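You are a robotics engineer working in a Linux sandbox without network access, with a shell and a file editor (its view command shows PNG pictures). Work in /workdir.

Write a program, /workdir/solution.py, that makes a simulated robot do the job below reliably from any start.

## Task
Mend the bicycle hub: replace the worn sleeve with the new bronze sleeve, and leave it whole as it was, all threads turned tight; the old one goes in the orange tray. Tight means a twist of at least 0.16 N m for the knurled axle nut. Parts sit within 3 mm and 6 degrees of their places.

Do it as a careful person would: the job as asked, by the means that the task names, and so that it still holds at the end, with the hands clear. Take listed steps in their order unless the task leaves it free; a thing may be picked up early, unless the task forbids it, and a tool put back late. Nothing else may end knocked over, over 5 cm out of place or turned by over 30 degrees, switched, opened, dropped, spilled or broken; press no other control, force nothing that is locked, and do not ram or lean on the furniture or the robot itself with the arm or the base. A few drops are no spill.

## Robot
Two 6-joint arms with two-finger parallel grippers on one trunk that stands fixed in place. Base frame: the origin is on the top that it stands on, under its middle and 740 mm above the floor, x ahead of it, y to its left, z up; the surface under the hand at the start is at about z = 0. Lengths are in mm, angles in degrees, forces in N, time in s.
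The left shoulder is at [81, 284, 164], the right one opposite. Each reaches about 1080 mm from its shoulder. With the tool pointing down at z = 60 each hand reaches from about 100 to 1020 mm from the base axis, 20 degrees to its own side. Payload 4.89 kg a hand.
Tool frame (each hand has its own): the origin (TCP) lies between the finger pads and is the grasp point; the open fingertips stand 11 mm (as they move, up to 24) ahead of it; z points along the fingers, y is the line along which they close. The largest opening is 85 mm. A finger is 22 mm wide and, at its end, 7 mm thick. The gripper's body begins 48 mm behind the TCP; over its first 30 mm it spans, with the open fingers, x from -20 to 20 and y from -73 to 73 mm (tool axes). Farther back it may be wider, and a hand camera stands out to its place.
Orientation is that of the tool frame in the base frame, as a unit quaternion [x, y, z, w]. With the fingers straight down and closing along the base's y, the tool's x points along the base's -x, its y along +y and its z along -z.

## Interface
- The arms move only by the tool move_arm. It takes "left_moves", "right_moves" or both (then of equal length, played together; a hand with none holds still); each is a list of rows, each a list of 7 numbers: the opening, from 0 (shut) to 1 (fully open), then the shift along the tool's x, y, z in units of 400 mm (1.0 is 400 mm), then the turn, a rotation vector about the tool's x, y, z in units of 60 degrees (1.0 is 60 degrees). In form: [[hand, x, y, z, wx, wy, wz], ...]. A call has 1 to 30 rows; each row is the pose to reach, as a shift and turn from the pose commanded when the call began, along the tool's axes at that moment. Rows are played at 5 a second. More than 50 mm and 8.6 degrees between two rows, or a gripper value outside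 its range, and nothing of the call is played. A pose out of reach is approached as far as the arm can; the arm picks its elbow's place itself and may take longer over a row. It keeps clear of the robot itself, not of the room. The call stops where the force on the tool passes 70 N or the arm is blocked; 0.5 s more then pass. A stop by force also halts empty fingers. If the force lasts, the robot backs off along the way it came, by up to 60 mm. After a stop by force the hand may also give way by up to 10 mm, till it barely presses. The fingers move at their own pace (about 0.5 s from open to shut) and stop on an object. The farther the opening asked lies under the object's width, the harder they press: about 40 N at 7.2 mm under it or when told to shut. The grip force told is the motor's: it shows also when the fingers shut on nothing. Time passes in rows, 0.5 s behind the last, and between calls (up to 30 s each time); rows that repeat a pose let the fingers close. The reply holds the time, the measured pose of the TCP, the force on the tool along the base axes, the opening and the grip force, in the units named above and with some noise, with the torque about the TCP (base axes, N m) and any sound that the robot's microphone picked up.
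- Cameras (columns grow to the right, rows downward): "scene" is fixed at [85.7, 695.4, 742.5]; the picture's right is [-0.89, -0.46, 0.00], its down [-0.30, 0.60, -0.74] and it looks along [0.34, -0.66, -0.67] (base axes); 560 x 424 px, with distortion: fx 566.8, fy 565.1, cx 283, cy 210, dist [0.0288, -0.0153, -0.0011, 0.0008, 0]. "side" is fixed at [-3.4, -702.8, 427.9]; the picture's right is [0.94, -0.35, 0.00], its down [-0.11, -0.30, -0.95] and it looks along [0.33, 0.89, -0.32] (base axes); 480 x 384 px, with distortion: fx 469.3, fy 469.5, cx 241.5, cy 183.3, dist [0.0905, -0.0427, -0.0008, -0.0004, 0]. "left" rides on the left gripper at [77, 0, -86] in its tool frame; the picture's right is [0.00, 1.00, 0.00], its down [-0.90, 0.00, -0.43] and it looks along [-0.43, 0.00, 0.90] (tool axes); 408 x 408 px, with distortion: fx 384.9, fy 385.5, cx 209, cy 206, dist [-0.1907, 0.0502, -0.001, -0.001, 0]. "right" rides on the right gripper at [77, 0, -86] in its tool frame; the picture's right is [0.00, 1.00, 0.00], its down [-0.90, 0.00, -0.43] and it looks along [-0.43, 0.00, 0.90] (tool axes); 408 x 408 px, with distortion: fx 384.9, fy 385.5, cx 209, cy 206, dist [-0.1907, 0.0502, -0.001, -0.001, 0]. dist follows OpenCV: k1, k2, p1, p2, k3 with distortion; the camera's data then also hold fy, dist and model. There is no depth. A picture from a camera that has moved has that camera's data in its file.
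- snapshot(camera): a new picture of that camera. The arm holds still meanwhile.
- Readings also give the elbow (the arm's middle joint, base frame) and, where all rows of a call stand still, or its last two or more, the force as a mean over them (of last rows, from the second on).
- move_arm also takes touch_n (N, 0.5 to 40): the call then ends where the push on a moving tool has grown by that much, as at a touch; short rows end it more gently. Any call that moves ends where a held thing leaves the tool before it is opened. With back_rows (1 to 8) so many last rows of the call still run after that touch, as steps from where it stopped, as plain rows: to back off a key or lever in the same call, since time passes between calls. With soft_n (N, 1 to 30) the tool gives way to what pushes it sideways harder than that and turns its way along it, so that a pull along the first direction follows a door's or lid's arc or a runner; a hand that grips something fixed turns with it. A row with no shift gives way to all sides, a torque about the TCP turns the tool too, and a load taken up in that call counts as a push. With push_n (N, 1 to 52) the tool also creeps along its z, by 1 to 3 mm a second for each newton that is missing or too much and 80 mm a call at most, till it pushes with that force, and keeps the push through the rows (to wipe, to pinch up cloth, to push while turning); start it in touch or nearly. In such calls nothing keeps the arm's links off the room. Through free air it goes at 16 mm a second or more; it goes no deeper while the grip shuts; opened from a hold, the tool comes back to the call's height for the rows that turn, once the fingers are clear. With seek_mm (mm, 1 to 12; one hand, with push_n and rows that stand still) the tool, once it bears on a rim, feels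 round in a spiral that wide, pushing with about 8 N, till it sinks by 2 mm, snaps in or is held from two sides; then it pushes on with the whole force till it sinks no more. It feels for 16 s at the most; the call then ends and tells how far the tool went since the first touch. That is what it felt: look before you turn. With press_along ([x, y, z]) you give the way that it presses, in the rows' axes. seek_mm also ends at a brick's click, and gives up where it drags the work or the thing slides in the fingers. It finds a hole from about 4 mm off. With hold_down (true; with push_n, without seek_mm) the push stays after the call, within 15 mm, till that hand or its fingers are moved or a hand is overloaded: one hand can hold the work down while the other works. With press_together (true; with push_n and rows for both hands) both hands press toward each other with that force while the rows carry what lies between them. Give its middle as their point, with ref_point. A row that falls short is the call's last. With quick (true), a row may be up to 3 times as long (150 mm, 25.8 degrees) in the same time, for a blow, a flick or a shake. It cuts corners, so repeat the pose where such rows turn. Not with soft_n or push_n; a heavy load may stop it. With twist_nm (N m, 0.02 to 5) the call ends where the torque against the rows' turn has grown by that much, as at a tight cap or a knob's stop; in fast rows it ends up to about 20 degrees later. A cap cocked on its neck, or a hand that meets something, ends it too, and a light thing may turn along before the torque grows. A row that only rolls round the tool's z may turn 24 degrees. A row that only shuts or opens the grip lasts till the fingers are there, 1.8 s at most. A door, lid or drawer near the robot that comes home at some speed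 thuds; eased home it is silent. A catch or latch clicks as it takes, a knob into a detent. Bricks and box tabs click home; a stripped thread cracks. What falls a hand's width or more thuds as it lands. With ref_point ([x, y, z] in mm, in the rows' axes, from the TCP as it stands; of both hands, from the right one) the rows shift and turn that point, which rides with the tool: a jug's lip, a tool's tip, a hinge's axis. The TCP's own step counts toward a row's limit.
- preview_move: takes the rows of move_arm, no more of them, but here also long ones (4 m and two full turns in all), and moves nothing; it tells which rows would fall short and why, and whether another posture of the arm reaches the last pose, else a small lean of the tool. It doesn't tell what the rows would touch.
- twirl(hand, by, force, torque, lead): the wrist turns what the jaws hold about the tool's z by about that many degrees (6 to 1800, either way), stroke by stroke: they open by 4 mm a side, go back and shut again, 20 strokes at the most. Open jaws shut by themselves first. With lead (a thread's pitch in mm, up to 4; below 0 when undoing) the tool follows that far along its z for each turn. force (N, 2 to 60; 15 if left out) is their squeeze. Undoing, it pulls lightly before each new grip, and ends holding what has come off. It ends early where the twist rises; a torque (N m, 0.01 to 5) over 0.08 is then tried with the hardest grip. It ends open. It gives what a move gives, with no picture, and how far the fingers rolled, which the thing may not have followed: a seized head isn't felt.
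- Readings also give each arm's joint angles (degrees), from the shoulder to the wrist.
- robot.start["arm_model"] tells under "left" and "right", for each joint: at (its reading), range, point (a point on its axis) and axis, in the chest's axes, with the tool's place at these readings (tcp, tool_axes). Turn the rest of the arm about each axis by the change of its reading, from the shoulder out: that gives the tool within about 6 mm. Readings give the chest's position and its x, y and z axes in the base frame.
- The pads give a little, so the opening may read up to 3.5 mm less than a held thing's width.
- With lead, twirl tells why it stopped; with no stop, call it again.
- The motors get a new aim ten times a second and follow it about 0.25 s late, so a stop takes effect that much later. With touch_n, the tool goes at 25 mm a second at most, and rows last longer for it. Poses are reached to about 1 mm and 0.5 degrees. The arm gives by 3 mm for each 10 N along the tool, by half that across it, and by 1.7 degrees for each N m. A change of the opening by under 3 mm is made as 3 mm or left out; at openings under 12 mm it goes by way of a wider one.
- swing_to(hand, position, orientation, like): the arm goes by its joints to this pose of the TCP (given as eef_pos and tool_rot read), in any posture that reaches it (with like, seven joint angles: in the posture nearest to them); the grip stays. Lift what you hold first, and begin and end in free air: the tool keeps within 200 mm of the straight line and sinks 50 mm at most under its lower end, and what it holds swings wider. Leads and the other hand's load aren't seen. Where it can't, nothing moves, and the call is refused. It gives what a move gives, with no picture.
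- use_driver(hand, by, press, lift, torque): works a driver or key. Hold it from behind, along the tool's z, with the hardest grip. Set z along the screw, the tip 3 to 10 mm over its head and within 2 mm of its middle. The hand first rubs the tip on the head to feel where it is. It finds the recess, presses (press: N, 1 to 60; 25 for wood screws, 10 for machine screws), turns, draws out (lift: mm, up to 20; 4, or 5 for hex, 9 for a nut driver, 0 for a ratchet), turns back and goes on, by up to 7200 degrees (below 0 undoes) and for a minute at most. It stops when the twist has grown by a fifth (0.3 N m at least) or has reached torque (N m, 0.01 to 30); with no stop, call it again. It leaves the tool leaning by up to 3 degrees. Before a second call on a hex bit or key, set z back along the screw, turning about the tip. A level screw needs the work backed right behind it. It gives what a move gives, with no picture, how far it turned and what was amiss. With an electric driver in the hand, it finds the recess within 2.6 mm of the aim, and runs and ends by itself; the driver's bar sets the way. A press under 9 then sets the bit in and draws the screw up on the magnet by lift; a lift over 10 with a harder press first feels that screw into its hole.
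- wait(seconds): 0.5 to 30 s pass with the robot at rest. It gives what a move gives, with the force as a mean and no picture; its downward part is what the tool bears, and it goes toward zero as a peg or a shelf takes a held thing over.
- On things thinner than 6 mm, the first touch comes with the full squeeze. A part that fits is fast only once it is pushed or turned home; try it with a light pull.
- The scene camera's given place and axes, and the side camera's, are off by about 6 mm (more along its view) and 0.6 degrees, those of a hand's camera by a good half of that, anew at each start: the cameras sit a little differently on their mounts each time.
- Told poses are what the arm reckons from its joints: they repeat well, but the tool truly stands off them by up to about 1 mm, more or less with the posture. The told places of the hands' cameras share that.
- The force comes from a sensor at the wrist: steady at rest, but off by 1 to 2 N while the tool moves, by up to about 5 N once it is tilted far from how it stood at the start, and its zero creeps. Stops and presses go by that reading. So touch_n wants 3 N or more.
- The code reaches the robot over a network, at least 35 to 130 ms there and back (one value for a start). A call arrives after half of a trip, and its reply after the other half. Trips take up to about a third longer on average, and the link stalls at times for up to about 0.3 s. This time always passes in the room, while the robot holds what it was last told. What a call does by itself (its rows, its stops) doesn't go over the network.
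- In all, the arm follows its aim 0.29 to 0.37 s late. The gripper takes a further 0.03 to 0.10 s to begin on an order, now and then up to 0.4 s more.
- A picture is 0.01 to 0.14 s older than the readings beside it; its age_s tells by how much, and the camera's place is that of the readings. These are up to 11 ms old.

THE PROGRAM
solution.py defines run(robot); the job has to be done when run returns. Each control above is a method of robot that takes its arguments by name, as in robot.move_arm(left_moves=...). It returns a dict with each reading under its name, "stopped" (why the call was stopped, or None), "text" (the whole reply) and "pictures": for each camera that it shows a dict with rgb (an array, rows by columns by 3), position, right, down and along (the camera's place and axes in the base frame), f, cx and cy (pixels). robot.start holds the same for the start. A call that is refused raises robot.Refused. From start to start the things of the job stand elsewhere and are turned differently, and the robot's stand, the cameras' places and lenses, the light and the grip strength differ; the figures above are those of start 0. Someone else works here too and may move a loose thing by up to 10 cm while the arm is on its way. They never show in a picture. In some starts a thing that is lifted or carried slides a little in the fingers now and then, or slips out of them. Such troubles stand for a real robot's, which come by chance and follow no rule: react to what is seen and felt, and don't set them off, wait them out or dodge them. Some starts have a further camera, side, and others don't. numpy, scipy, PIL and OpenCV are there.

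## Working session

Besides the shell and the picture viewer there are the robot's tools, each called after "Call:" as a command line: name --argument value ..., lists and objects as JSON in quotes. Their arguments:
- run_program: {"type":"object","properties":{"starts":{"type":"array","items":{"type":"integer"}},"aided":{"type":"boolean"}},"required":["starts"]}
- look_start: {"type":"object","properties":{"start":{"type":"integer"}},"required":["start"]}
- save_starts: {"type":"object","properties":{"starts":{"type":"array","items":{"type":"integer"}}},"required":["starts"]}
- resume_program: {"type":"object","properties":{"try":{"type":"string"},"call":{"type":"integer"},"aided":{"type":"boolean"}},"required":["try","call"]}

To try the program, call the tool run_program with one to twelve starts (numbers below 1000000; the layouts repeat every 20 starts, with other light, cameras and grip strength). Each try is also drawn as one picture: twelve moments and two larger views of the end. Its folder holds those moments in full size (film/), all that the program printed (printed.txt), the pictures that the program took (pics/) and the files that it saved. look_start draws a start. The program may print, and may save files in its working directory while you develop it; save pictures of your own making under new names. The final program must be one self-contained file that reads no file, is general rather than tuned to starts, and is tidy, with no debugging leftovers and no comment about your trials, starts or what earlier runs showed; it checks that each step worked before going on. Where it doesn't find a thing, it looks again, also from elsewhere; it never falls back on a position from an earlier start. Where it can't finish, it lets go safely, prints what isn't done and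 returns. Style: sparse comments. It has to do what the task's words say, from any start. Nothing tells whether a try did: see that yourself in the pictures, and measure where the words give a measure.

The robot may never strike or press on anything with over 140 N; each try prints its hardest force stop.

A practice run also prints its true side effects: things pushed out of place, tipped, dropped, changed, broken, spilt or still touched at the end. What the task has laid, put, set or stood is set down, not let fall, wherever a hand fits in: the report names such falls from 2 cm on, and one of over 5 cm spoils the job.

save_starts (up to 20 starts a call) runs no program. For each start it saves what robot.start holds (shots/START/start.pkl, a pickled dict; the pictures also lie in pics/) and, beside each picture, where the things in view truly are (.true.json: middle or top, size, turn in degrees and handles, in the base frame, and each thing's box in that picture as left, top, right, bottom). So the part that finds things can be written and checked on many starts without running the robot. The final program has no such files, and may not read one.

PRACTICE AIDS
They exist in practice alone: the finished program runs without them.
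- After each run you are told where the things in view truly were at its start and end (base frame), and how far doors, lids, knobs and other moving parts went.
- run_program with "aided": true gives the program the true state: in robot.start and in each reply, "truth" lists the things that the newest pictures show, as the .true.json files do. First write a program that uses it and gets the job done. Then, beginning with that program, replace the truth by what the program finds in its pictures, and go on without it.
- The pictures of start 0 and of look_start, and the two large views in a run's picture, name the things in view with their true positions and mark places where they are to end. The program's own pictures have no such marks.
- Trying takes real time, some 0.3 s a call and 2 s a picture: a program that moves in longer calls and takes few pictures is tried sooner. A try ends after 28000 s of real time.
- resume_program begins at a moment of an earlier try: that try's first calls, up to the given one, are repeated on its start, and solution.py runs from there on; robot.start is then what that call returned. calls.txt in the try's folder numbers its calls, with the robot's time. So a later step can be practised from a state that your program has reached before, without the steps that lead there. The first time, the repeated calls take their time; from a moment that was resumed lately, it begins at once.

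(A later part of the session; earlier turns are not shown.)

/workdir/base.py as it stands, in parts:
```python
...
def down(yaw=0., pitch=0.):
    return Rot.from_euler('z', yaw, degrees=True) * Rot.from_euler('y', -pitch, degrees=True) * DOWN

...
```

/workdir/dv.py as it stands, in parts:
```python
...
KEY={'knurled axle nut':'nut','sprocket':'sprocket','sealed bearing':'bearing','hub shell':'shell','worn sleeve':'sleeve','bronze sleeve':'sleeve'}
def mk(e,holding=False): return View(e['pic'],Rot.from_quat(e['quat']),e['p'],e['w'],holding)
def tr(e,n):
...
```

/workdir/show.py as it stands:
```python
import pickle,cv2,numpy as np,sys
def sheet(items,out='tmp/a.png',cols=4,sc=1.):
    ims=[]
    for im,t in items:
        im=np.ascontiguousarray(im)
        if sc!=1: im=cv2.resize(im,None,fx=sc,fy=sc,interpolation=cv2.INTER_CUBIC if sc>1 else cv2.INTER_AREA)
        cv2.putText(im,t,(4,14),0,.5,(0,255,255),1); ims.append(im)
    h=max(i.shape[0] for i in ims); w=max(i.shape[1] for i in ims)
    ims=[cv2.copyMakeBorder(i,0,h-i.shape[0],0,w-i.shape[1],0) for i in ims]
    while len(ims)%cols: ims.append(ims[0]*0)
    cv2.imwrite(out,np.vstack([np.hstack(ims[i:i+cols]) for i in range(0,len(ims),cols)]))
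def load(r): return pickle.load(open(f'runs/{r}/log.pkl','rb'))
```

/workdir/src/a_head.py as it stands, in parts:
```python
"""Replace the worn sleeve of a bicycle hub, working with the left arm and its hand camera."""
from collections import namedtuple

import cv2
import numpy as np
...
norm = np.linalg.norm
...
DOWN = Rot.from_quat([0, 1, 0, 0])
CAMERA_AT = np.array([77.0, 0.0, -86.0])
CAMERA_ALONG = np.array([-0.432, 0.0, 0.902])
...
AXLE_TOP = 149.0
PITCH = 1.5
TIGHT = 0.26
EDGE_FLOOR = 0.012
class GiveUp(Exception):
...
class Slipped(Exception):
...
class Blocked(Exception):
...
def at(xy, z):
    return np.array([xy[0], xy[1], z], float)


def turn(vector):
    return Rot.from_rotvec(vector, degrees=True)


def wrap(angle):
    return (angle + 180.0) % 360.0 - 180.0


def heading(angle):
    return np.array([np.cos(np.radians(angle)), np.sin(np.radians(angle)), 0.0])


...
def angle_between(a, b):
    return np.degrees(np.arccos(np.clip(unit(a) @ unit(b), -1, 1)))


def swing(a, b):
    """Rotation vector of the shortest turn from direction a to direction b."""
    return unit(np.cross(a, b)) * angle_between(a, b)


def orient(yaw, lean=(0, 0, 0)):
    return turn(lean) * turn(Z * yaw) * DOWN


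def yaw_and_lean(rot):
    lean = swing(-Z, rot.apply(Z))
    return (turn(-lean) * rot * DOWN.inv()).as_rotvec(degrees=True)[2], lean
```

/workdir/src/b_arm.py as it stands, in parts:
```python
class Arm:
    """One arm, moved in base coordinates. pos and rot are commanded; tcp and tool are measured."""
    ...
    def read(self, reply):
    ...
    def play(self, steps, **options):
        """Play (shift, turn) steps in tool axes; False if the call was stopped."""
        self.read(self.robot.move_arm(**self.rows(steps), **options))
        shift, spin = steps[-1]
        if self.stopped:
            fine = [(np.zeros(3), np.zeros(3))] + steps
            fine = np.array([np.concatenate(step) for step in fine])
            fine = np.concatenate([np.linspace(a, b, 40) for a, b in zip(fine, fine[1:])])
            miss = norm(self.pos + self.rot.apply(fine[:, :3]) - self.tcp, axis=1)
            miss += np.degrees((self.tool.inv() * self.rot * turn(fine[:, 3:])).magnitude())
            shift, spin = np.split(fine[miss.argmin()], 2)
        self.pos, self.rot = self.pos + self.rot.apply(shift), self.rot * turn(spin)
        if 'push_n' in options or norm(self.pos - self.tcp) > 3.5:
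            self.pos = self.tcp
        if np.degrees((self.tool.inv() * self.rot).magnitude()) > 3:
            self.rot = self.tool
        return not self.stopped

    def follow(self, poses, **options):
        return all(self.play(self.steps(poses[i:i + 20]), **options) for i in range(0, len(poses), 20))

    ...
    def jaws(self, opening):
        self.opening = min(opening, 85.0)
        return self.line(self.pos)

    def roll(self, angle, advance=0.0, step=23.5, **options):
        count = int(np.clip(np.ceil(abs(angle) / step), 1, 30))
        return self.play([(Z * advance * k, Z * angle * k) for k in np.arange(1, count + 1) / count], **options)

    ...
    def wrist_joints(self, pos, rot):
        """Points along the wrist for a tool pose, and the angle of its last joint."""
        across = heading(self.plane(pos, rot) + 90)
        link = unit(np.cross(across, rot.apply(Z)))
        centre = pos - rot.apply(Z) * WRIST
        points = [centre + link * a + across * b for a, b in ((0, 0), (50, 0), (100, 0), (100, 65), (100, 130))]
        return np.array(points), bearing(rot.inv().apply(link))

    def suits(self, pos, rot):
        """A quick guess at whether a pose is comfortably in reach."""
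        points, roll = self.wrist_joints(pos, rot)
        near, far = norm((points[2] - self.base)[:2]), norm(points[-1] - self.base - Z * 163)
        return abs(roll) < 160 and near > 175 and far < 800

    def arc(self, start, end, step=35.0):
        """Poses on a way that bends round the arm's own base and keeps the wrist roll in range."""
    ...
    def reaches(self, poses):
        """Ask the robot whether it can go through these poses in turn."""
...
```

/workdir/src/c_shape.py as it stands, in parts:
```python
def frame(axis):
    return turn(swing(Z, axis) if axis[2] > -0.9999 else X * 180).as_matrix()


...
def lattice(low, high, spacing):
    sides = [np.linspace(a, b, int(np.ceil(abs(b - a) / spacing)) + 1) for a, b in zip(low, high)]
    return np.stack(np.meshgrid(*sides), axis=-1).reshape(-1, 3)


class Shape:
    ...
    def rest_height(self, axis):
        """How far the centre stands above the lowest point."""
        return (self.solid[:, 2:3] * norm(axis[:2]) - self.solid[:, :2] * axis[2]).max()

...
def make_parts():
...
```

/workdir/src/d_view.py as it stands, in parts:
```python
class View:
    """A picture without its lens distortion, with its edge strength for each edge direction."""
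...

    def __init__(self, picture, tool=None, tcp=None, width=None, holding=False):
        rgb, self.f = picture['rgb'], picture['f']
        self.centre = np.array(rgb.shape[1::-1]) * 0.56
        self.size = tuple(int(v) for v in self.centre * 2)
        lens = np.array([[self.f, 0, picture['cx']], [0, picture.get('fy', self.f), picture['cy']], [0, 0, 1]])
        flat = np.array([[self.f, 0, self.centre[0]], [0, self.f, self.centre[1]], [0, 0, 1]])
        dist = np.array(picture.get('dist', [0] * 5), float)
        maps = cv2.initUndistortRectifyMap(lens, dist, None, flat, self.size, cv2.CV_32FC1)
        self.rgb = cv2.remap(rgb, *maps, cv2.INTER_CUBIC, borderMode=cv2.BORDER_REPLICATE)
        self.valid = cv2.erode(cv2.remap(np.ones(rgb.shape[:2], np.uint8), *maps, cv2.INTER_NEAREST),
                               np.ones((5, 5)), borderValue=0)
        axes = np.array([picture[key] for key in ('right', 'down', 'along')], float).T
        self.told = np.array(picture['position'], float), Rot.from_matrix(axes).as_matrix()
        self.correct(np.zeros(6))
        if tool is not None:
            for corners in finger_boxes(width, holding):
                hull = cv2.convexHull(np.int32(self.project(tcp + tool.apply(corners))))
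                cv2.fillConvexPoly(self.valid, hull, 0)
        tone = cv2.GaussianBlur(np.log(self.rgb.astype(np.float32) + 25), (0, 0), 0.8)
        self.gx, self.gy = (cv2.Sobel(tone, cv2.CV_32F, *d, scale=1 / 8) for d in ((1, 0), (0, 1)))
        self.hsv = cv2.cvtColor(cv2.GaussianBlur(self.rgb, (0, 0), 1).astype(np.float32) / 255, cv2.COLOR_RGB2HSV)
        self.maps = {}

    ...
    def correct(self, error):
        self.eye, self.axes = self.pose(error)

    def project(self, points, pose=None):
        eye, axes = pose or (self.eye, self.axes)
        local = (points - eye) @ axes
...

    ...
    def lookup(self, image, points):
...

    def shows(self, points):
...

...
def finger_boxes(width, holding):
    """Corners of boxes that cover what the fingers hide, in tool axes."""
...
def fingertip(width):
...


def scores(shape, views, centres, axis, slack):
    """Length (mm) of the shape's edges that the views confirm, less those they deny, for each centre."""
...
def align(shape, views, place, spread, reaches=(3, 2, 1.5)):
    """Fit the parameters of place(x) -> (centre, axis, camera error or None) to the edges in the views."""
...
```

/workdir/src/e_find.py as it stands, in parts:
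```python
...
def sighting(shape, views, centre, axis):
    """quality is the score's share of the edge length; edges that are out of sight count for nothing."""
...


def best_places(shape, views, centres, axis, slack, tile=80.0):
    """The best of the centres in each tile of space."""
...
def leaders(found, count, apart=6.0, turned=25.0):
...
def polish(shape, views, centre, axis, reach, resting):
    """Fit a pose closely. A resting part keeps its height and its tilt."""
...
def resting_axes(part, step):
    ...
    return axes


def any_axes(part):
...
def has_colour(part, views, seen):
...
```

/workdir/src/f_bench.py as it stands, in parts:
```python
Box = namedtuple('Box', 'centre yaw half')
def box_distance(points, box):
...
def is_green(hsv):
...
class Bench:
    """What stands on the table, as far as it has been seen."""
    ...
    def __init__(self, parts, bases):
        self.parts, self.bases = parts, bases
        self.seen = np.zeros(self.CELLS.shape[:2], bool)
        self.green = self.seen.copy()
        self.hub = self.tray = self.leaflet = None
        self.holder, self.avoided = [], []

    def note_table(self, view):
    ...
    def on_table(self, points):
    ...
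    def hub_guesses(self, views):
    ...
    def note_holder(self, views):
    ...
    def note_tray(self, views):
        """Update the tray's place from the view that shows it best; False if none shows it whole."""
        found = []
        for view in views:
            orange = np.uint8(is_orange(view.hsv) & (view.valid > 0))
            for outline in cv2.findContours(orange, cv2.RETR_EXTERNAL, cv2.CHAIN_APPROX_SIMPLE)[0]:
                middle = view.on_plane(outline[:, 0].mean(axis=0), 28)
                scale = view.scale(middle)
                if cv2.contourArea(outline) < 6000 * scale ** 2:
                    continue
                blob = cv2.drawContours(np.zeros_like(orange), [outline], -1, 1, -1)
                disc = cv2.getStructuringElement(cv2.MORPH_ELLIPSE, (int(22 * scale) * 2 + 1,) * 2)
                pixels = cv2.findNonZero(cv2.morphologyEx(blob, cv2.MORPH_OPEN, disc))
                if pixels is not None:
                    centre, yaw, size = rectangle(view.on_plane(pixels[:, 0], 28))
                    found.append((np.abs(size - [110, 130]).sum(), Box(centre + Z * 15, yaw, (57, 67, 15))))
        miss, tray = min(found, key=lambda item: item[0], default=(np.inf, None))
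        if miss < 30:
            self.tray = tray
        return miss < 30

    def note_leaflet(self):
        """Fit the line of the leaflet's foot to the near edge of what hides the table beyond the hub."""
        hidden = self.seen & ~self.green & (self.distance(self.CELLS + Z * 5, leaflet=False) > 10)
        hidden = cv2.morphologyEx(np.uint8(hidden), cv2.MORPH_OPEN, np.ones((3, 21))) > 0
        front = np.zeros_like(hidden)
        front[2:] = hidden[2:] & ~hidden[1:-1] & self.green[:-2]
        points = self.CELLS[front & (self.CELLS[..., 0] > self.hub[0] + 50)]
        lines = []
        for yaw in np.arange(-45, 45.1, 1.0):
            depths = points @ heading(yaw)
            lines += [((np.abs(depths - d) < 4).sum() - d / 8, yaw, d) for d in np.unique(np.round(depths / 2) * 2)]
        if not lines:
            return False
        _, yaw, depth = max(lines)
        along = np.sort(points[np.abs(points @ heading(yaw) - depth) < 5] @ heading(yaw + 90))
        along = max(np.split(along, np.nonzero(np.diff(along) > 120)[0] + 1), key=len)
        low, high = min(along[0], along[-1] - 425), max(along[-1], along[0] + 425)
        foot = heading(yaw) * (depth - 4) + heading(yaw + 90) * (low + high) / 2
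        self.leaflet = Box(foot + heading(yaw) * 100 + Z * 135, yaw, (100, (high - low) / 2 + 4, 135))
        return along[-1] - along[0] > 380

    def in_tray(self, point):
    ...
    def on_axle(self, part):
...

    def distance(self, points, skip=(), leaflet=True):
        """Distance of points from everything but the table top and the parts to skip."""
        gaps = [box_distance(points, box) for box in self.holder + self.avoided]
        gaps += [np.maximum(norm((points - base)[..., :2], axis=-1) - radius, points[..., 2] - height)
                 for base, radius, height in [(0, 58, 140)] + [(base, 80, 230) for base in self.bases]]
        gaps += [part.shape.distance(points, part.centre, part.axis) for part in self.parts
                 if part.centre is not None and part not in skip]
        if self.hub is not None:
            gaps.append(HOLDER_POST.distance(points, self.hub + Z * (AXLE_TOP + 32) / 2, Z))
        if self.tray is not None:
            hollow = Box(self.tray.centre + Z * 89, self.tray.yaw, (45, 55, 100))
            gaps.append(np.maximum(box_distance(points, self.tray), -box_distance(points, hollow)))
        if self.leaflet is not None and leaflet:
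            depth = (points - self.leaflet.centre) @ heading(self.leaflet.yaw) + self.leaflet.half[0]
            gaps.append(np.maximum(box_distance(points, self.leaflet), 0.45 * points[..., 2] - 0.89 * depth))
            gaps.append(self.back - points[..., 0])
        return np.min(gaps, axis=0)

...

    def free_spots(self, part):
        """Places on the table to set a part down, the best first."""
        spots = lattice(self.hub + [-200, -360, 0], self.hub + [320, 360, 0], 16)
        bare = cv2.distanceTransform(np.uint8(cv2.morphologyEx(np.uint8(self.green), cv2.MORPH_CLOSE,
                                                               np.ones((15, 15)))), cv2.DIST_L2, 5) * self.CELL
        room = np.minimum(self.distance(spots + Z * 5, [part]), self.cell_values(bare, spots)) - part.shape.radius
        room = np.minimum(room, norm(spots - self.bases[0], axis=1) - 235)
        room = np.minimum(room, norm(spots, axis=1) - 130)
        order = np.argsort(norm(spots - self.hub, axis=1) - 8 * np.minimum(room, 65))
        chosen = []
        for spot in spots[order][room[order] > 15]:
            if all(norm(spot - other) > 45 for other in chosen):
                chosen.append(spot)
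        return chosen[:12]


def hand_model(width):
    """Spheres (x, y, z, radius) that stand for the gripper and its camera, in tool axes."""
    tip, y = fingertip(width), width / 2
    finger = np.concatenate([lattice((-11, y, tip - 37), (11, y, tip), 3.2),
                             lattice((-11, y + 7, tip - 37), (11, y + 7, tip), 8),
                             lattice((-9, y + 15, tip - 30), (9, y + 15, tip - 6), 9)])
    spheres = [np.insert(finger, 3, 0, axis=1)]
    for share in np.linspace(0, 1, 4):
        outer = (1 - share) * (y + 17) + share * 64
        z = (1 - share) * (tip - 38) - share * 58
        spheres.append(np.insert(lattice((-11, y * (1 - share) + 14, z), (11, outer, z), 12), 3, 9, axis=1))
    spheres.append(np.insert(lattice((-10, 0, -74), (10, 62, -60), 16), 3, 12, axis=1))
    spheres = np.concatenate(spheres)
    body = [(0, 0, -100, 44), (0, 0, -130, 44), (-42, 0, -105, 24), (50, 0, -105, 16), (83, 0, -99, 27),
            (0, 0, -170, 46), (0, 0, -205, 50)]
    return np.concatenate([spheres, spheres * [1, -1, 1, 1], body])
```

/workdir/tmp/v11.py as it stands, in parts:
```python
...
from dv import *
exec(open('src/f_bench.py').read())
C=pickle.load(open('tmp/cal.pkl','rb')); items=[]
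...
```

View /workdir/tmp/a.png

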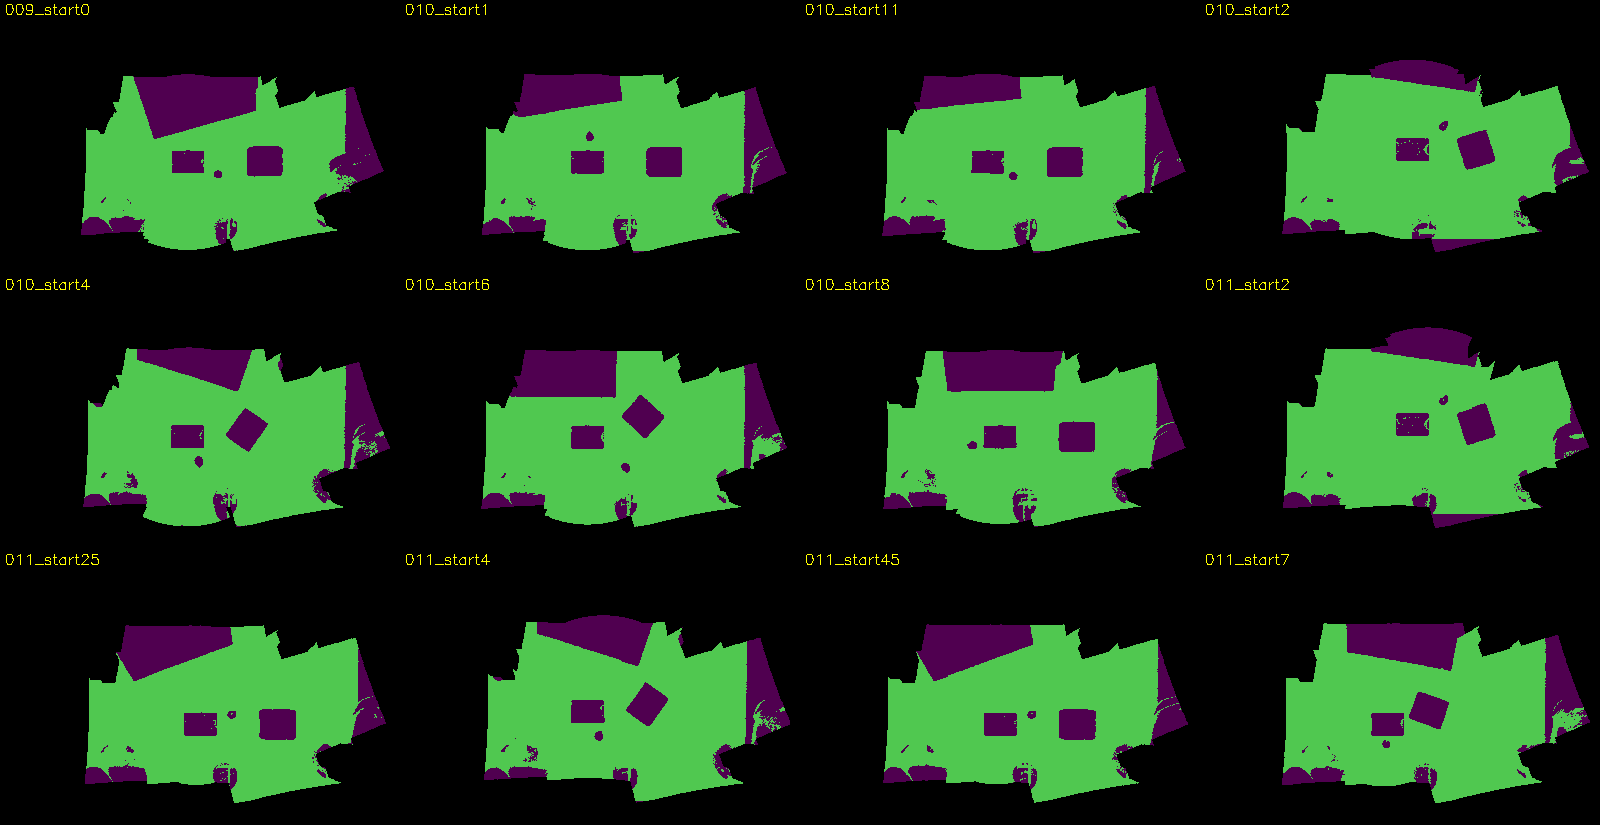

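```bash
cd /workdir && python3 - <<'E'
s=open('src/f_bench.py').read()
s=s.replace("points = self.CELLS[front & (self.CELLS[..., 0] > self.hub[0] + 50)]","ahead = self.CELLS - self.hub\n        points = self.CELLS[front & (ahead[..., 0] > 50) & (np.abs(ahead[..., 1]) < 430)]")
s=s.replace("(np.abs(depths - d) < 4).sum() - d / 8","(np.abs(depths - d) < 4).sum()").replace("np.arange(-45, 45.1, 1.0)","np.arange(-40, 40.1, 1.0)").replace("(depth - 4)","(depth - 10)").replace("> 380","> 300")
s=s.replace("found.append((np.abs(size - [110, 130]).sum(), Box(centre + Z * 15, yaw, (57, 67, 15))))","miss = np.abs(size - [110, 130]).sum() + angle_between(view.eye - centre, Z) / 4\n                    found.append((miss, Box(centre + Z * 15, yaw, (57, 67, 15))))")
s=s.replace("def hand_model","@lru_cache\ndef hand_model")
open('src/f_bench.py','w').write(s)
s=open('src/a_head.py').read()
s=s.replace("from collections import namedtuple\n","from collections import namedtuple\nfrom functools import lru_cache\n")
open('src/a_head.py','w').write(s)
s=open('src/d_view.py').read()
s=s.replace("def __init__(self, picture, tool=None, tcp=None, width=None, holding=False):","def __init__(self, picture, error, tool, tcp, width, holding):")
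s=s.replace("""        self.correct(np.zeros(6))
        if tool is not None:
            for corners in finger_boxes(width, holding):
                hull = cv2.convexHull(np.int32(self.project(tcp + tool.apply(corners))))
                cv2.fillConvexPoly(self.valid, hull, 0)
""","""        self.correct(error)
        for corners in finger_boxes(width, holding):
            cv2.fillConvexPoly(self.valid, cv2.convexHull(np.int32(self.project(tcp + tool.apply(corners)))), 0)
""")
open('src/d_view.py','w').write(s)
s=open('dv.py').read()
s=s.replace("def mk(e,holding=False): return View(e['pic'],","def mk(e,holding=False,err=np.zeros(6)): return View(e['pic'],err,")
open('dv.py','w').write(s)
s=open('src/b_arm.py').read()
a=s.index("        if 'push_n' in options or"); b=s.index("    def follow")
s=s[:a]+'''        astray = norm(self.pos - self.tcp) > 2.5 + 0.35 * norm(self.force)
        if astray or 'push_n' in options:
            self.pos = self.tcp
        if np.degrees((self.tool.inv() * self.rot).magnitude()) > 3:
            self.rot, astray = self.tool, True
        return not (self.stopped or astray)

'''+s[b:]
s=s.replace("False if the call was stopped.","False if the call was stopped or fell short.")
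open('src/b_arm.py','w').write(s)
E
cat > src/g_job.py <<'E'

Hold = namedtuple('Hold', 'part width offset axis angle')
NADIR = 25.6
STAND_OFF = 45.0
SURVEY = [(290, 260), (480, 100), (290, -10), (250, -230)]
OUTSKIRTS = [(330, 560), (560, 400), (540, -260), (60, 170), (40, -170), (100, 700), (330, -440)]


def stances(hold):
    """Ways to put a held part on the table, the best first: (cost, tool pitch, TCP height, tilt of the part)."""
    shape, found = hold.part.shape, []
    tilts = [(0, 0), (7, 0.1), (14, 0.25), (180, 4)]
    tilts += [(50, 1), (60, 1.1), (70, 1.3)] if shape.radius > 1.5 * shape.height else [(90, 2)]
    hand = hand_model(round(hold.width))
    for tilt, cost in tilts:
        pitch = hold.angle - np.copysign(tilt, hold.angle)
        rot = DOWN * turn(Y * pitch)
        if abs(pitch) < 61:
            resting = shape.rest_height(rot.apply(hold.axis)) - rot.apply(hold.offset)[2]
            fall = max((hand[:, 3] - rot.apply(hand[:, :3])[:, 2]).max() + 0.5 - resting, 0)
            if fall < 4:
                found.append((cost + fall / 10 + abs(pitch) / 200, pitch, resting + fall, tilt))
    return sorted(found)


def holds(part):
    """Ways to hold a part, each with a cost: along its axis, or across it at an angle."""
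    found = [(0.0, Hold(part, part.width, Z * part.above, -Z, 0))]
    middle, half, width = part.waist
    for angle in np.outer([15, 25, 35, 45, 55, 65, 90, 115, 125, 135, 145, 180], [1, -1]).ravel():
        axis = turn(-Y * angle).apply(-Z)
        for along in (0, -6.5, 6.5) if half > 15 else (0,):
            for depth, aside in [(d, a) for d in (12, 8, 5, 3) for a in (0, 3, -3, 6, -6)]:
                offset = X * aside + Z * (fingertip(width) - depth) - axis * (middle + along)
                hold = Hold(part, width, offset, axis, angle)
                skin = offset + part.shape.skin @ frame(axis).T
                on_pad = (np.abs(skin[:, 0]) < 13) & (skin[:, 2] < fingertip(width) + 2)
                if (np.abs(skin[on_pad, 1]) > width / 2 + 1.5).any() or skin[:, 2].min() < -40:
                    continue
                ways = stances(hold)
                if ways:
                    found.append((1 + ways[0][0] + 2 / depth + abs(aside) / 25, hold))
    return found


class Mechanic:
    def __init__(self, robot):
        self.robot = robot
        self.arm, self.idle_arm = Arm(robot, 'left'), Arm(robot, 'right')
        self.parts = make_parts()
        self.bench = Bench(self.parts, [self.arm.base, self.idle_arm.base])
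        self.camera_error = np.zeros(6)
        self.held = None
        self.last_seen = {}
        self.put_down_yaw = {}
        self.inspections = 0

    # Moving

    def gaps(self, poses, width, skip=(), in_transit=False):
        """Free space round the hand at each pose; negative where it would meet something."""
        spheres = hand_model(round(width))
        if in_transit and self.held:
            load = self.held.offset + self.held.part.shape.skin @ frame(self.held.axis).T
            spheres = np.concatenate([spheres, np.insert(load, 3, 0, axis=1)])
        points = np.array([[*(pos + rot.apply(spheres[:, :3])), *self.arm.wrist_joints(pos, rot)[0]]
                           for pos, rot in poses])
        radii = np.append(spheres[:, 3], [62] * 5)
        gaps = self.bench.distance(points, skip)
        if in_transit and self.bench.hub is not None:
            column = np.maximum(norm((points - self.bench.hub)[..., :2], axis=-1) - 25, points[..., 2] - AXLE_TOP - 4)
            gaps = np.minimum(gaps, np.minimum(column, points[..., 2] - 10))
        return np.where(points[..., 2] < radii, -1, gaps - radii).min(axis=1)

    def move(self, action):
        """Run a move, watching what the hand holds. False if it met something on the way."""
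        for _ in range(3):
            arrived = action()
            if self.held and abs(self.arm.width - self.held.width) > 5:
                part = self.held.part
                self.last_seen[part], self.held = self.arm.tcp, None
                raise Slipped(f'the {part.name} slipped out of the fingers')
            if arrived or 'force' in (self.arm.stopped or ''):
                return arrived
        return False

    def line(self, pos, step=25.0, **options):
        if not self.move(lambda: self.arm.line(pos, step, **options)):
            raise Blocked('the hand was stopped on its way')

    def touches(self, pos, step, force):
        return not self.move(lambda: self.arm.line(pos, step, touch_n=force))

    def travel(self, pos, rot):
        """Go up as far as the things in between demand, across, and gently down."""
        arm = self.arm
        for height in np.arange(max(arm.pos[2], pos[2], 0 if self.held else 120), 560, 6):
            start, end = (at(arm.pos, height), arm.rot), (at(pos, height), rot)
            if self.gaps([start] + arm.arc(start, end, 20), arm.width, in_transit=True).min() > 11:
                break
        if height > arm.pos[2] + 0.5:
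            self.line(at(arm.pos, height), 20)
        if not self.move(lambda: arm.follow(arm.arc((arm.pos, arm.rot), (at(pos, height), rot), 30))):
            raise Blocked('the hand was stopped on its way')
        clear = max(pos[2], 210 + (self.held.offset[2] if self.held else 0))
        if height > clear + 0.5:
            self.line(at(pos, clear), 20)
        if arm.pos[2] > pos[2] + 0.5:
            self.line(pos, 10, touch_n=10)

    def release(self):
        self.arm.jaws(self.held.width + 16)
        self.held = None
        self.line(self.arm.pos - self.arm.rot.apply(Z) * STAND_OFF, 10)

    def back_off(self):
        if not self.held and self.arm.width > 5:
            self.arm.jaws(self.arm.width + 10)
        self.arm.line(at(self.arm.pos, np.clip(self.arm.pos[2] + 70, 215, 500)), 12)

    def park_idle_arm(self):
        arm = self.idle_arm
        arm.line(at(arm.pos, 430))
        if not arm.follow(arm.arc((arm.pos, arm.rot), (arm.base + [40, -495, 430], orient(-100)))):
            raise GiveUp('the right arm could not move aside')

    # Seeing

    def snap(self):
        arm = self.arm
        picture = self.robot.snapshot(camera=arm.side)['pictures'][arm.side]
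        return View(picture, self.camera_error, arm.tool, arm.tcp, arm.width, self.held is not None)

    def look(self, target, distance, pitch=0.0, yaw=0.0, skip=()):
        """A view of the target from about this pitch and yaw of the tool; None if there is no free place."""
        options = sorted((abs(y) / 60 + abs(p - pitch) / 20, yaw + y, p)
                         for y in range(-165, 181, 15) for p in {pitch, 0.0, NADIR, -18.0, 40.0})
        refused = 0
        for _, y, p in options:
            rot = orient(y) * turn(Y * p)
            along = rot.apply(CAMERA_ALONG)
            pos = target - along * distance - rot.apply(CAMERA_AT)
            sight = target - np.outer(np.arange(30, distance - 40, 10), along)
            if (self.arm.suits(pos, rot) and self.bench.distance(sight, skip).min() > 10
                    and self.gaps([(pos + Z * up, rot) for up in (0, 50, 100)], 85).min() > 15):
                if self.arm.reaches([(pos + Z * 60, rot), (pos, rot)]):
                    if self.arm.width < 80:
                        self.travel(self.arm.pos, self.arm.rot)
                        self.arm.jaws(85)
                    self.travel(pos, rot)
                    return self.snap()
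                refused += 1
                if refused > 25:
                    break
        return None

    def overviews(self, places, distance=560.0, yaw=0.0):
        for place in places:
            view = self.look(at(place, 0), distance, NADIR, yaw)
            if view:
                yield view

    def calibrate(self, guess):
        """Look at the hub from all round to learn both its axis and how the camera sits on the hand."""
        views = []
        for *offset, yaw in [(40, -60, 290, 0), (-30, 60, 290, 0), (0, 0, 200, 90), (0, 0, 200, -170),
                             (0, 0, 200, -90), (0, 0, 200, 0)]:
            if self.arm.reaches([(guess + offset, orient(yaw))]):
                self.travel(guess + offset, orient(yaw))
                views.append(self.snap())
        if len(views) < 4:
            return []
        middle = guess + Z * STACK_MIDDLE
        centres = lattice(middle - [20, 20, 0], middle + [20, 20, 0], 1.0)
        pixels = [view.project(centres[scores(STACK, [view], centres, Z, 0.7).argmax()] + Z * 40) for view in views]
        spread = np.array([10, 10, 2.5, 2.5, 4.5, 0.35, 0.35, 0.35])

        def misfit(x):
            return np.concatenate([x / spread] + [view.project(middle + at(x, 40), view.pose(x[2:])) - pixel
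                                                  for view, pixel in zip(views, pixels)])

        rough = least_squares(misfit, np.zeros(8), loss='soft_l1').x
        fit = rough + align(STACK, views, lambda x: (middle + at(rough + x, 0), Z, (rough + x)[2:]), spread)
        for view in views:
            view.correct(fit[2:])
        if sighting(STACK, views, middle + at(fit, 0), Z).quality < 0.25:
            return []
        self.bench.hub, self.camera_error = guess + at(fit, 0), fit[2:]
        return views

    def survey(self):
        bench = self.bench
        self.line(at(self.arm.pos, 450))
        views, close = [], []
        for places, yaw in ((SURVEY, 0), (SURVEY + OUTSKIRTS[:3], -60)):
            views += self.overviews(places, yaw=yaw)
            for guess in [] if close else bench.hub_guesses(views):
                close = close or self.calibrate(guess)
            if close:
                for view in views:
                    view.correct(self.camera_error)
                    bench.note_table(view)
                bench.note_holder(views + close)
                if bench.note_tray(views) & bench.note_leaflet():
                    break
        if not close or bench.tray is None:
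            raise GiveUp('the tray was not found' if close else 'the hub was not found')
        for part in self.parts[:-1]:
            part.centre = at(bench.hub, part.home)
        new = self.parts[-1]
        found = leaders([seen for view in views for seen in self.candidates(new, view)], 1)
        if found and found[0].axis[2] > 0.99:
            new.centre = found[0].centre
        else:
            self.last_seen[new] = bench.hub
            self.locate(new)

    def find_tray(self):
        places = [self.bench.tray.centre] * 2 + SURVEY
        for k, place in enumerate(places):
            if self.bench.note_tray(self.overviews([place], 420 if k == 0 else 560)):
                return
        raise GiveUp('the tray was not found')

    def resting_poses(self, part, views, places, slack, step):
        """The likeliest ways in which the part stands or lies at these places, or sits on the axle."""
        bench, shape = self.bench, part.shape
        fixed = [other for other in self.parts if not bench.on_axle(other)]
        found = []
        for axis in resting_axes(part, step):
            centres = places * [1, 1, 0] + np.outer(bench.floor(places) + shape.rest_height(axis), Z)
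            centres = centres[bench.distance(centres, fixed) > 3]
            if len(centres):
                found += best_places(shape, views, centres, axis, slack)
        found = [polish(shape, views, s.centre, s.axis, 1.5 * slack, True) for s in leaders(found, 8)]
        if len(places) and norm((places - bench.hub)[:, :2], axis=1).min() < 40:
            centres = bench.hub + np.outer(np.arange(part.home - 1, AXLE_TOP + shape.height / 2 + 3, 0.5), Z)
            seen = leaders(best_places(shape, views, centres, Z, 0.7, 25), 1)[0]
            found.append(polish(shape, views, seen.centre, Z, 1, True))
        return [seen for seen in found if self.plausible(part, views, seen)]

    def leaning_poses(self, part, views, middle, reach, slack):
        """The likeliest poses of any tilt near middle, propped on whatever is there."""
        shape, bench = part.shape, self.bench
        centres = lattice(middle - reach, middle + reach, 1.7 * slack)
        gap = np.minimum(bench.distance(centres), centres[:, 2])
        centres = centres[(gap > -6) & (gap < shape.radius + 6) & (centres[:, 2] > shape.rest_height(Z) * 0.7)]
        if not len(centres):
            return []
        found = [s for axis in any_axes(part) for s in best_places(shape, views, centres, axis, slack)]
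        found = [polish(shape, views, s.centre, s.axis, 3, False) for s in leaders(found, 14)]
        return [seen for seen in found if self.plausible(part, views, seen)]

    def plausible(self, part, views, seen):
        """Whether a sighting has the part's colour and stands clear of the table, the holder and the hub."""
        points = seen.centre + part.shape.skin @ frame(seen.axis).T
        loose = [other for other in self.parts if not self.bench.on_axle(other)]
        gap = min(self.bench.distance(points, loose).min(), points[:, 2].min())
        return seen.quality > 0.1 and gap > -4.5 and has_colour(part, views, seen)

    def candidates(self, part, view):
        """Where the part may be in a view from afar."""
        bench = self.bench
        bench.note_table(view)
        places = lattice(at(view.eye, 0) - [420, 420, 0], at(view.eye, 0) + [420, 420, 0], 3.5)
        places = places[view.shows(places + Z * 10) & bench.on_table(places)]
        window = np.ones((int(part.shape.radius * view.f / view.eye[2]) * 2 + 1,) * 2)
        busy = cv2.dilate(np.hypot(view.gx, view.gy).max(axis=2), window)
        places = places[view.lookup(busy, places + Z * 10) > 3 * EDGE_FLOOR]
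        for share in np.arange(0, 0.5, 0.05):
            sight = places + Z * 20 + (view.eye - places) * share
            places = places[bench.leaflet_distance(sight) > 0]
        found = self.resting_poses(part, [view], places, 2.0, 20) if len(places) else []
        found = [s for s in found if bench.loose_distance(s.centre) > 0 or part.hues]
        return leaders(found, 3, apart=25, turned=180)

    def guesses(self, part):
        """Places worth a closer look: near where the part was last, round the hub, then farther and farther."""
        hub, last = self.bench.hub, self.last_seen[part]
        others = sorted(SURVEY + OUTSKIRTS, key=lambda place: norm(place - last[:2]))
        for yaw in (0, -90):
            for view in self.overviews([last], 430, yaw):
                yield from self.candidates(part, view)
            if yaw or norm((last - hub)[:2]) < 130:
                views = [self.look(hub + Z * 85, 330, yaw=y + yaw / 2, skip=self.parts) for y in (80, -40, -160)]
                views = [view for view in views if view]
                if views:
                    found = self.leaning_poses(part, views, hub + Z * 95, np.array([85, 95, 90]), 2.5)
                    yield from leaders(found, 2, apart=25, turned=180)
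            for view in self.overviews(others, yaw=yaw):
                yield from self.candidates(part, view)

    def inspect(self, part, guess):
        """Look closely from two sides; take the pose if it is this part rather than another."""
        self.inspections += 1
        distance = 165 + 1.2 * max(part.shape.height, 2 * part.shape.radius)
        views = [self.look(guess.centre, distance, yaw=y + 35 * (self.inspections % 3), skip=self.parts)
                 for y in (-130, -20)]
        views = [view for view in views if view]
        if not views:
            return False
        places = lattice(guess.centre - [20, 20, 0], guess.centre + [20, 20, 0], 2.0)
        found = self.resting_poses(part, views, places, 1.2, 12)
        if not found or max(found).quality < 0.5:
            leaning = self.leaning_poses(part, views, guess.centre, 16, 1.5)
            found += [s._replace(score=0.85 * s.score) for s in leaning]
        if not found or max(found).quality < 0.18:
            return False
        best = max(found)
        places = lattice(best.centre - [8, 8, 0], best.centre + [8, 8, 0], 2.0)
        for rival in self.parts:
            if rival is not part and not self.bench.on_axle(rival) and best.centre[2] < 50:
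                other = max(self.resting_poses(rival, views, places, 1.2, 20), default=best)
                if other.score > best.score and other.quality > 0.8 * best.quality:
                    return False
        part.centre, part.axis = best.centre, best.axis * (-1 if part.two_way and best.axis[2] < 0 else 1)
        return True

    def locate(self, part):
        tried = []
        for guess in self.guesses(part):
            if sum(norm(guess.centre - place) < 15 for place in tried) < 2:
                tried.append(guess.centre)
                if self.inspect(part, guess):
                    return
        raise GiveUp(f'the {part.name} was not found')

    def lose_track(self, part):
        self.last_seen[part], part.centre = part.centre, None

    def confirm(self, part):
        """Check from close by that the part is as believed; its centre as seen now, or None."""
        views = [self.snap()]
        seen = polish(part.shape, views, part.centre, part.axis, 7, True)
        upright = abs(part.axis[2]) > 0.99
        if upright and not part.two_way and not self.bench.on_axle(part):
            if polish(part.shape, views, seen.centre, -part.axis, 5, True).score > seen.score:
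                return None
        if seen.quality > (0.25 if upright else 0.1) and has_colour(part, views, seen):
            return seen.centre if upright or norm(seen.centre - part.centre) > 2.5 else part.centre
        return None

    def gauge(self):
        """Measure how the held part sits in the fingers."""
        arm, hold, views = self.arm, self.held, [self.snap()]
        shape, tool = hold.part.shape, arm.tool
        centres = arm.tcp + tool.apply(hold.offset + lattice((-5, 0, -3), (5, 0, 13), 0.7))
        _, _, centre, axis = max(s for pitch in (0, -4, 4, -8, 8) for s in best_places(
            shape, views, centres, (tool * turn(Y * pitch)).apply(hold.axis), 0.4))

        def place(x):
            return centre + tool.apply(x[:3]), turn(tool.apply(Y) * x[3]).apply(axis), None

        seen = sighting(shape, views, *place(align(shape, views, place, np.array([2, 1, 2, 2.0])))[:2])
        if seen.quality > 0.2:
            self.held = hold._replace(offset=tool.inv().apply(seen.centre - arm.tcp), axis=tool.inv().apply(seen.axis))

    # Handling

    def plan_grip(self, part):
        """The best free and reachable way to take hold of the part as it lies: (hold, TCP, rotation)."""
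        if self.bench.on_axle(part):
            return holds(part)[0][1], at(self.bench.hub, part.centre[2] + part.above), orient(0)
        usual, options = self.put_down_yaw.get(part, 0), []
        ways = holds(part)
        for axis in (part.axis, -part.axis) if part.two_way else (part.axis,):
            for spin in np.arange(0, 360, 15) + (bearing(axis) if abs(axis[2]) < 0.99 else 0):
                facing = Rot.from_matrix(frame(axis)) * orient(spin)
                rots = {angle: facing * turn(Y * angle) for angle in {hold.angle for _, hold in ways}}
                for cost, hold in ways:
                    tool = rots[hold.angle].as_matrix()
                    if -tool[2, 2] > 0.48 and (abs(tool[2, 1]) < 0.3 or hold.angle == 0):
                        cost += (1 + tool[2, 2]) / 2 + abs(tool[2, 1]) + abs(wrap(bearing(-tool[:, 0]) - usual)) / 900
                        options.append((cost, hold, part.centre - tool @ hold.offset, rots[hold.angle]))
        options.sort(key=lambda option: option[0])
        refused = []
        for margin, limit in ((12, 1), (1, np.inf)):
            for cost, hold, pos, rot in options:
                if cost > limit or len(refused) > 30:
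                    break
                if any((rot * other.inv()).magnitude() < 0.01 for other in refused) or not self.arm.suits(pos, rot):
                    continue
                if self.grip_is_free(hold, pos, rot, margin):
                    above = pos - rot.apply(Z) * STAND_OFF
                    if self.arm.reaches([(above + Z * 100, rot), (above, rot), (pos, rot), (pos + Z * 100, rot)]):
                        return hold, pos, rot
                    refused.append(rot)
        raise GiveUp(f'the {part.name} lies where the hand cannot take it')

    def grip_is_free(self, hold, pos, rot, margin):
        hand = hand_model(round(hold.width))
        if (pos[2] + rot.apply(hand[:, :3])[:, 2] - hand[:, 3]).min() < 1:
            return False
        skip = [] if hold.angle else [hold.part]
        back = -rot.apply(Z)
        way = [pos + back * d for d in (0, 12, 25)] + [pos + back * STAND_OFF + Z * up for up in (0, 40, 90)]
        return (self.gaps([(pos, rot)], hold.width + 4, skip).min() > margin
                and self.gaps([(p, rot) for p in way], min(hold.width + 16, 85), skip).min() > margin
                and self.gaps([(pos + Z * up, rot) for up in (15, 40, 80)], hold.width, [hold.part]).min() > margin)

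    def pick(self, part):
        """Try once to take hold of the part."""
        if part.centre is None:
            self.locate(part)
        arm = self.arm
        hold, pos, rot = self.plan_grip(part)
        back = -rot.apply(Z)
        arm.opening = min(hold.width + 16, 85)
        self.travel(pos + back * STAND_OFF, rot)
        centre = self.confirm(part)
        if centre is None:
            return self.lose_track(part)
        if not self.bench.on_axle(part) and norm(centre - part.centre) > 0.1:
            pos, part.centre = pos + centre - part.centre, centre
            self.line(pos + back * STAND_OFF)
        met = self.touches(pos, 5, 8) and norm(arm.pos - pos) > 2.5
        if not met:
            arm.jaws(0)
        self.lose_track(part)
        if met or abs(arm.width - hold.width) > 4:
            arm.jaws(hold.width + 16)
            return self.line(pos + back * STAND_OFF, 10)
        self.held = hold._replace(width=arm.width)
        return None

    def plan_place(self, spots):
        """A free and reachable pose in which to let go of the held part: (TCP, rotation, tilt of the part)."""
        hold, refused = self.held, 0
        for _, pitch, height, tilt in stances(hold):
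            for spot in spots:
                options = []
                for yaw in range(-180, 180, 15):
                    rot = orient(yaw) * turn(Y * pitch)
                    pos = at(spot - rot.apply(hold.offset), spot[2] + height)
                    back = -rot.apply(Z) * STAND_OFF
                    poses = [(p, rot) for p in (pos, pos + Z * 50, pos + back, pos + back + Z * 60)]
                    if tilt > 80:
                        poses += self.next_grips(spot, yaw, hold.angle, tilt)
                    if all(self.arm.suits(*pose) for pose in poses):
                        gap = self.gaps(poses, min(hold.width + 16, 85)).min()
                        options.append((abs(yaw) / 20 - min(gap, 30), yaw, gap, poses))
                for _, _, gap, poses in sorted(options)[:3]:
                    if gap > 6 and refused < 30:
                        if self.arm.reaches([(poses[0][0] + Z * 120, poses[0][1]), *poses[:3]]):
                            return *poses[0], tilt
                        refused += 1
        raise GiveUp(f'there is no place to put the {hold.part.name} down')

    @staticmethod
    def next_grips(spot, yaw, angle, tilt):
        """Roughly where the hand must be to turn a part on further from where it is about to be laid."""
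        return [(spot + Z * 32, orient(yaw) * turn(Y * (-np.copysign(45, angle) if tilt == 90 else 50)))]

    def set_down(self, spots=None):
        """Put the held part down, as near upright as the grip allows."""
        hold, part, arm = self.held, self.held.part, self.arm
        pos, rot, tilt = self.plan_place(spots or self.bench.free_spots(part))
        self.travel(pos + Z * 30, rot)
        if spots and not self.tray_is_below():
            raise Blocked('the tray has been moved')
        self.touches(pos - Z * 8, 3, 4)
        if arm.pos[2] > pos[2] + 17:
            self.bench.avoided.append(Box(at(pos, 20), 0, (40, 40, 20)))
            raise Blocked('something stands where the part was to go')
        self.release()
        centre = pos + rot.apply(hold.offset)
        if hold.angle == 0:
            part.centre, part.axis = centre, Z
            self.put_down_yaw[part] = yaw_and_lean(rot)[0]
        else:
            self.last_seen[part] = centre

    def tray_is_below(self):
        view, tray = self.snap(), self.bench.tray
        floor = at(tray.centre, 4) + turn(Z * tray.yaw).apply(lattice((-40, -50, 0), (40, 50, 0), 5))
        return is_green(view.lookup(view.hsv, floor[view.shows(floor)])).mean() < 0.1

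    def fetch(self, part):
        """End holding the part upright by its top, standing it up first if need be."""
        for _ in range(10):
            if not self.held:
                self.pick(part)
            if self.held and self.held.angle == 0:
                return
            if self.held:
                self.set_down()
        raise GiveUp(f'the {part.name} could not be picked up')

    # The steps of the job

    def pulls_free(self):
        arm = self.arm
        self.line(arm.pos, hold=1)
        start, force = arm.pos, arm.force[2]
        self.line(start + Z * 3, 1.5, hold=2)
        if force - arm.force[2] < 4:
            return True
        self.line(start)
        return False

    def regrip(self, wrist, height):
        """Open, wind the wrist to this angle, and grip the nut again with the TCP at this height."""
        arm, hold, self.held = self.arm, self.held, None
        arm.jaws(hold.width + 13)
        self.last_seen[hold.part] = at(self.bench.hub, height)
        arm.roll(arm.wrist - wrist)
        if norm(arm.pos - at(self.bench.hub, height)) > 0.3:
            self.line(at(self.bench.hub, height), 4)
        arm.jaws(0)
        if abs(arm.width - hold.part.width) > 4:
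            raise Slipped('the nut is no longer on the axle')
        self.held = hold._replace(offset=Z * hold.part.above, axis=-Z)

    def unscrew(self, nut):
        arm = self.arm
        self.fetch(nut)
        for stroke in range(14):
            if stroke > 3 or arm.pos[2] > nut.home + nut.above + 3 or norm((arm.pos - self.bench.hub)[:2]) > 5:
                if self.pulls_free():
                    self.line(arm.pos + Z * 12, 4)
                    arm.roll(arm.wrist)
                    return
            self.regrip(-165, arm.pos[2])
            self.move(lambda: arm.roll(arm.wrist - 165, (arm.wrist - 165) / 360 * PITCH))
        raise GiveUp('the nut does not come off')

    def take_off(self, part):
        if part.centre is None and not self.held:
            self.locate(part)
            if part.tilt < 5 and part.centre[2] < part.shape.height and self.bench.distance(part.centre, [part]) > 60:
                return
        if part is self.parts[0]:
            self.unscrew(part)
        else:
            self.fetch(part)
        self.set_down()

    def discard(self, part):
        for _ in range(4):
            if self.held:
                self.set_down()
            if part.centre is None:
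                self.locate(part)
            self.find_tray()
            if self.bench.in_tray(part.centre):
                return
            self.fetch(part)
            self.set_down([at(self.bench.tray.centre, 4)])
            if self.confirm(part) is None:
                self.lose_track(part)
        raise GiveUp('the worn sleeve did not stay in the tray')

    def aim(self, height):
        """The pose that puts the held part upright on the hub's axis, with its centre at this height."""
        hold, rot = self.held, orient(0)
        if angle_between(hold.axis, -Z) > 1.5:
            rot = rot * turn(swing(hold.axis, -Z))
        return at(self.bench.hub, height) - rot.apply(hold.offset), rot

    def bring_over_axle(self, part):
        self.fetch(part)
        self.travel(*self.aim(AXLE_TOP + 17 + part.shape.height / 2))
        self.gauge()
        pose = self.aim(AXLE_TOP + 8 + part.shape.height / 2)
        if not self.move(lambda: self.arm.follow(self.arm.arc((self.arm.pos, self.arm.rot), pose, 5))):
            raise Blocked('the hand was stopped above the axle')

    def held_height(self):
        return (self.arm.tcp + self.arm.tool.apply(self.held.offset))[2]

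    def is_seated(self, part):
        """Judge from just above the hub whether the part sits in its place."""
        views = [self.snap()]
        home = at(self.bench.hub, part.home)
        centres = home + np.outer(np.arange(-2, 12, 0.25), Z)
        seen = polish(part.shape, views, centres[scores(part.shape, views, centres, Z, 0.3).argmax()], Z, 1, True)
        part.centre, part.axis = seen.centre, Z
        return seen.quality > 0.25 and norm(seen.centre - home) < 2.5 and has_colour(part, views, seen)

    def slide_on(self, part):
        arm = self.arm
        if part.centre is None and not self.held:
            self.locate(part)
            if self.bench.on_axle(part) and abs(part.centre[2] - part.home) < 1.5:
                return
        self.bring_over_axle(part)
        for attempt in range(6):
            self.touches(arm.pos + Z * (part.home - 4 - self.held_height()), 3, 6)
            if self.held_height() > part.home + 2:
                self.gauge()
            if self.held_height() < part.home + 2.5:
                break
            self.move(lambda: arm.line(arm.pos, hold=2, push_n=8, seek_mm=3 + attempt // 2) or True)
        else:
            self.line(arm.pos + Z * (AXLE_TOP + 15 + part.shape.height / 2 - self.held_height()), 5)
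            self.set_down()
            raise Blocked(f'the {part.name} does not go onto the axle')
        self.release()
        if not self.is_seated(part):
            self.lose_track(part)
            raise Slipped(f'the {part.name} does not sit in its place')

    def start_thread(self, nut):
        arm = self.arm
        self.bring_over_axle(nut)
        for press in (1.2, 1.8, 2.4):
            self.line(arm.pos + Z * (AXLE_TOP + 5 + nut.shape.height / 2 - self.held_height()), 4)
            self.move(lambda: arm.roll(arm.wrist - 168))
            self.gauge()
            centre = arm.pos + arm.rot.apply(self.held.offset)
            self.line(arm.pos + at(self.bench.hub - centre, 0))
            self.touches(arm.pos - Z * 13, 1.5, 4)
            self.line(arm.pos - Z * press)
            height = self.held_height()
            shift = arm.rot.inv().apply(self.bench.hub - arm.pos) * [1, 1, 0]
            arm.roll(336, 336 / 360 * PITCH, twist_nm=0.12, ref_point=shift.tolist())
            if not self.pulls_free():
                return height - PITCH
        self.line(arm.pos + Z * 15, 4)
        self.set_down()
        raise Blocked('the nut does not catch the thread')

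    def screw_on(self, nut):
        arm = self.arm
        height = self.start_thread(nut) + nut.above
        lowest = nut.home + nut.above
        for _ in range(12):
            self.regrip(165, max(height, lowest))
            height -= 330 / 360 * PITCH
            near = height < lowest + 1.5
            if not arm.roll(300 if near else 330, 330 / 360 * PITCH, 10 if near else 23.5, twist_nm=0.09):
                if self.tighten(lowest):
                    break
        else:
            raise GiveUp('the nut does not come tight')
        self.release()
        if not self.is_seated(nut):
            raise GiveUp('the nut is tight but not in its place')

    def tighten(self, height):
        """Turn the nut in small steps until it resists with the twist wanted; False if it still runs freely."""
        arm = self.arm
        self.regrip(60, arm.pos[2])
        arm.line(arm.pos, hold=2)
        slack = arm.twist
        for step in range(40):
            arm.roll(3)
            twist = arm.twist - slack
            if twist > TIGHT:
                return True
            if step > 8 and twist < 0.07:
                break
        return False

    def persist(self, step, part):
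        for _ in range(8):
            try:
                return step(part)
            except (Slipped, Blocked) as trouble:
                print(f'{trouble}; trying again')
                self.back_off()
        raise GiveUp(f'too much trouble with the {part.name}')

    def let_go(self):
        """Put down whatever is still held, and take the hand clear."""
        try:
            if self.held:
                self.set_down()
        except (GiveUp, Slipped, Blocked):
            if self.held:
                self.arm.line(at(self.arm.pos, 20), 4, touch_n=5)
                self.arm.jaws(self.held.width + 16)
        self.arm.line(at(self.arm.pos, max(self.arm.pos[2], 330)), 15)


def run(robot):
    mechanic = Mechanic(robot)
    nut, sprocket, bearing, shell, worn, new = mechanic.parts
    steps = [(f'take off the {part.name}', mechanic.take_off, part) for part in (nut, sprocket, bearing, shell)]
    steps += [('put the worn sleeve in the tray', mechanic.discard, worn)]
    steps += [(f'fit the {part.name}', mechanic.slide_on, part) for part in (new, shell, bearing, sprocket)]
    steps += [('screw the axle nut on tight', mechanic.screw_on, nut)]
    try:
        mechanic.park_idle_arm()
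        mechanic.survey()
        while steps:
            mechanic.persist(*steps[0][1:])
            steps.pop(0)
        print('The hub is mended and the worn sleeve is in the tray.')
    except (GiveUp, Slipped, Blocked, robot.Refused) as reason:
        print(f'Stopped: {reason}. Not done: ' + '; '.join(step[0] for step in steps) + '.')
    mechanic.let_go()
E
python3 - <<'E'
s=open('/workdir/src/f_bench.py').read()
a=s.index("    def distance(self"); b=s.index("    def free_spots")
s=s[:a]+'''    def loose_distance(self, points, skip=()):
        return np.min([np.full(points.shape[:-1], np.inf)] + [
            part.shape.distance(points, part.centre, part.axis)
            for part in self.parts if part.centre is not None and part not in skip], axis=0)

    def leaflet_distance(self, points):
        """Distance from the leaning leaflet, and from the wall behind the farthest thing seen on the table."""
        if self.leaflet is None:
            return np.full(points.shape[:-1], np.inf)
        depth = (points - self.leaflet.centre) @ heading(self.leaflet.yaw) + self.leaflet.half[0]
        wall = max(self.CELLS[self.green.any(axis=1), 0, 0].max(), self.leaflet.centre[0] + 130)
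        leaflet = np.maximum(box_distance(points, self.leaflet), 0.45 * points[..., 2] - 0.89 * depth)
        return np.minimum(leaflet, wall - points[..., 0])

    def distance(self, points, skip=()):
        """Distance of points from everything but the table top and the parts to skip."""
        gaps = [self.loose_distance(points, skip), self.leaflet_distance(points)]
        gaps += [box_distance(points, box) for box in self.holder + self.avoided]
        gaps += [np.maximum(norm((points - base)[..., :2], axis=-1) - radius, points[..., 2] - height)
                 for base, radius, height in [(0, 58, 140)] + [(base, 80, 230) for base in self.bases]]
        if self.hub is not None:
            gaps.append(HOLDER_POST.distance(points, self.hub + Z * (AXLE_TOP + 32) / 2, Z))
        if self.tray is not None:
            hollow = Box(self.tray.centre + Z * 89, self.tray.yaw, (45, 55, 100))
            gaps.append(np.maximum(box_distance(points, self.tray), -box_distance(points, hollow)))
        return np.min(gaps, axis=0)

'''+s[b:]
s=s.replace("hidden = self.seen & ~self.green & (self.distance(self.CELLS + Z * 5, leaflet=False) > 10)","self.leaflet = None\n        hidden = self.seen & ~self.green & (self.distance(self.CELLS + Z * 2) > 10)")
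open('/workdir/src/f_bench.py','w').write(s)
E
```

```text
(no output)
```

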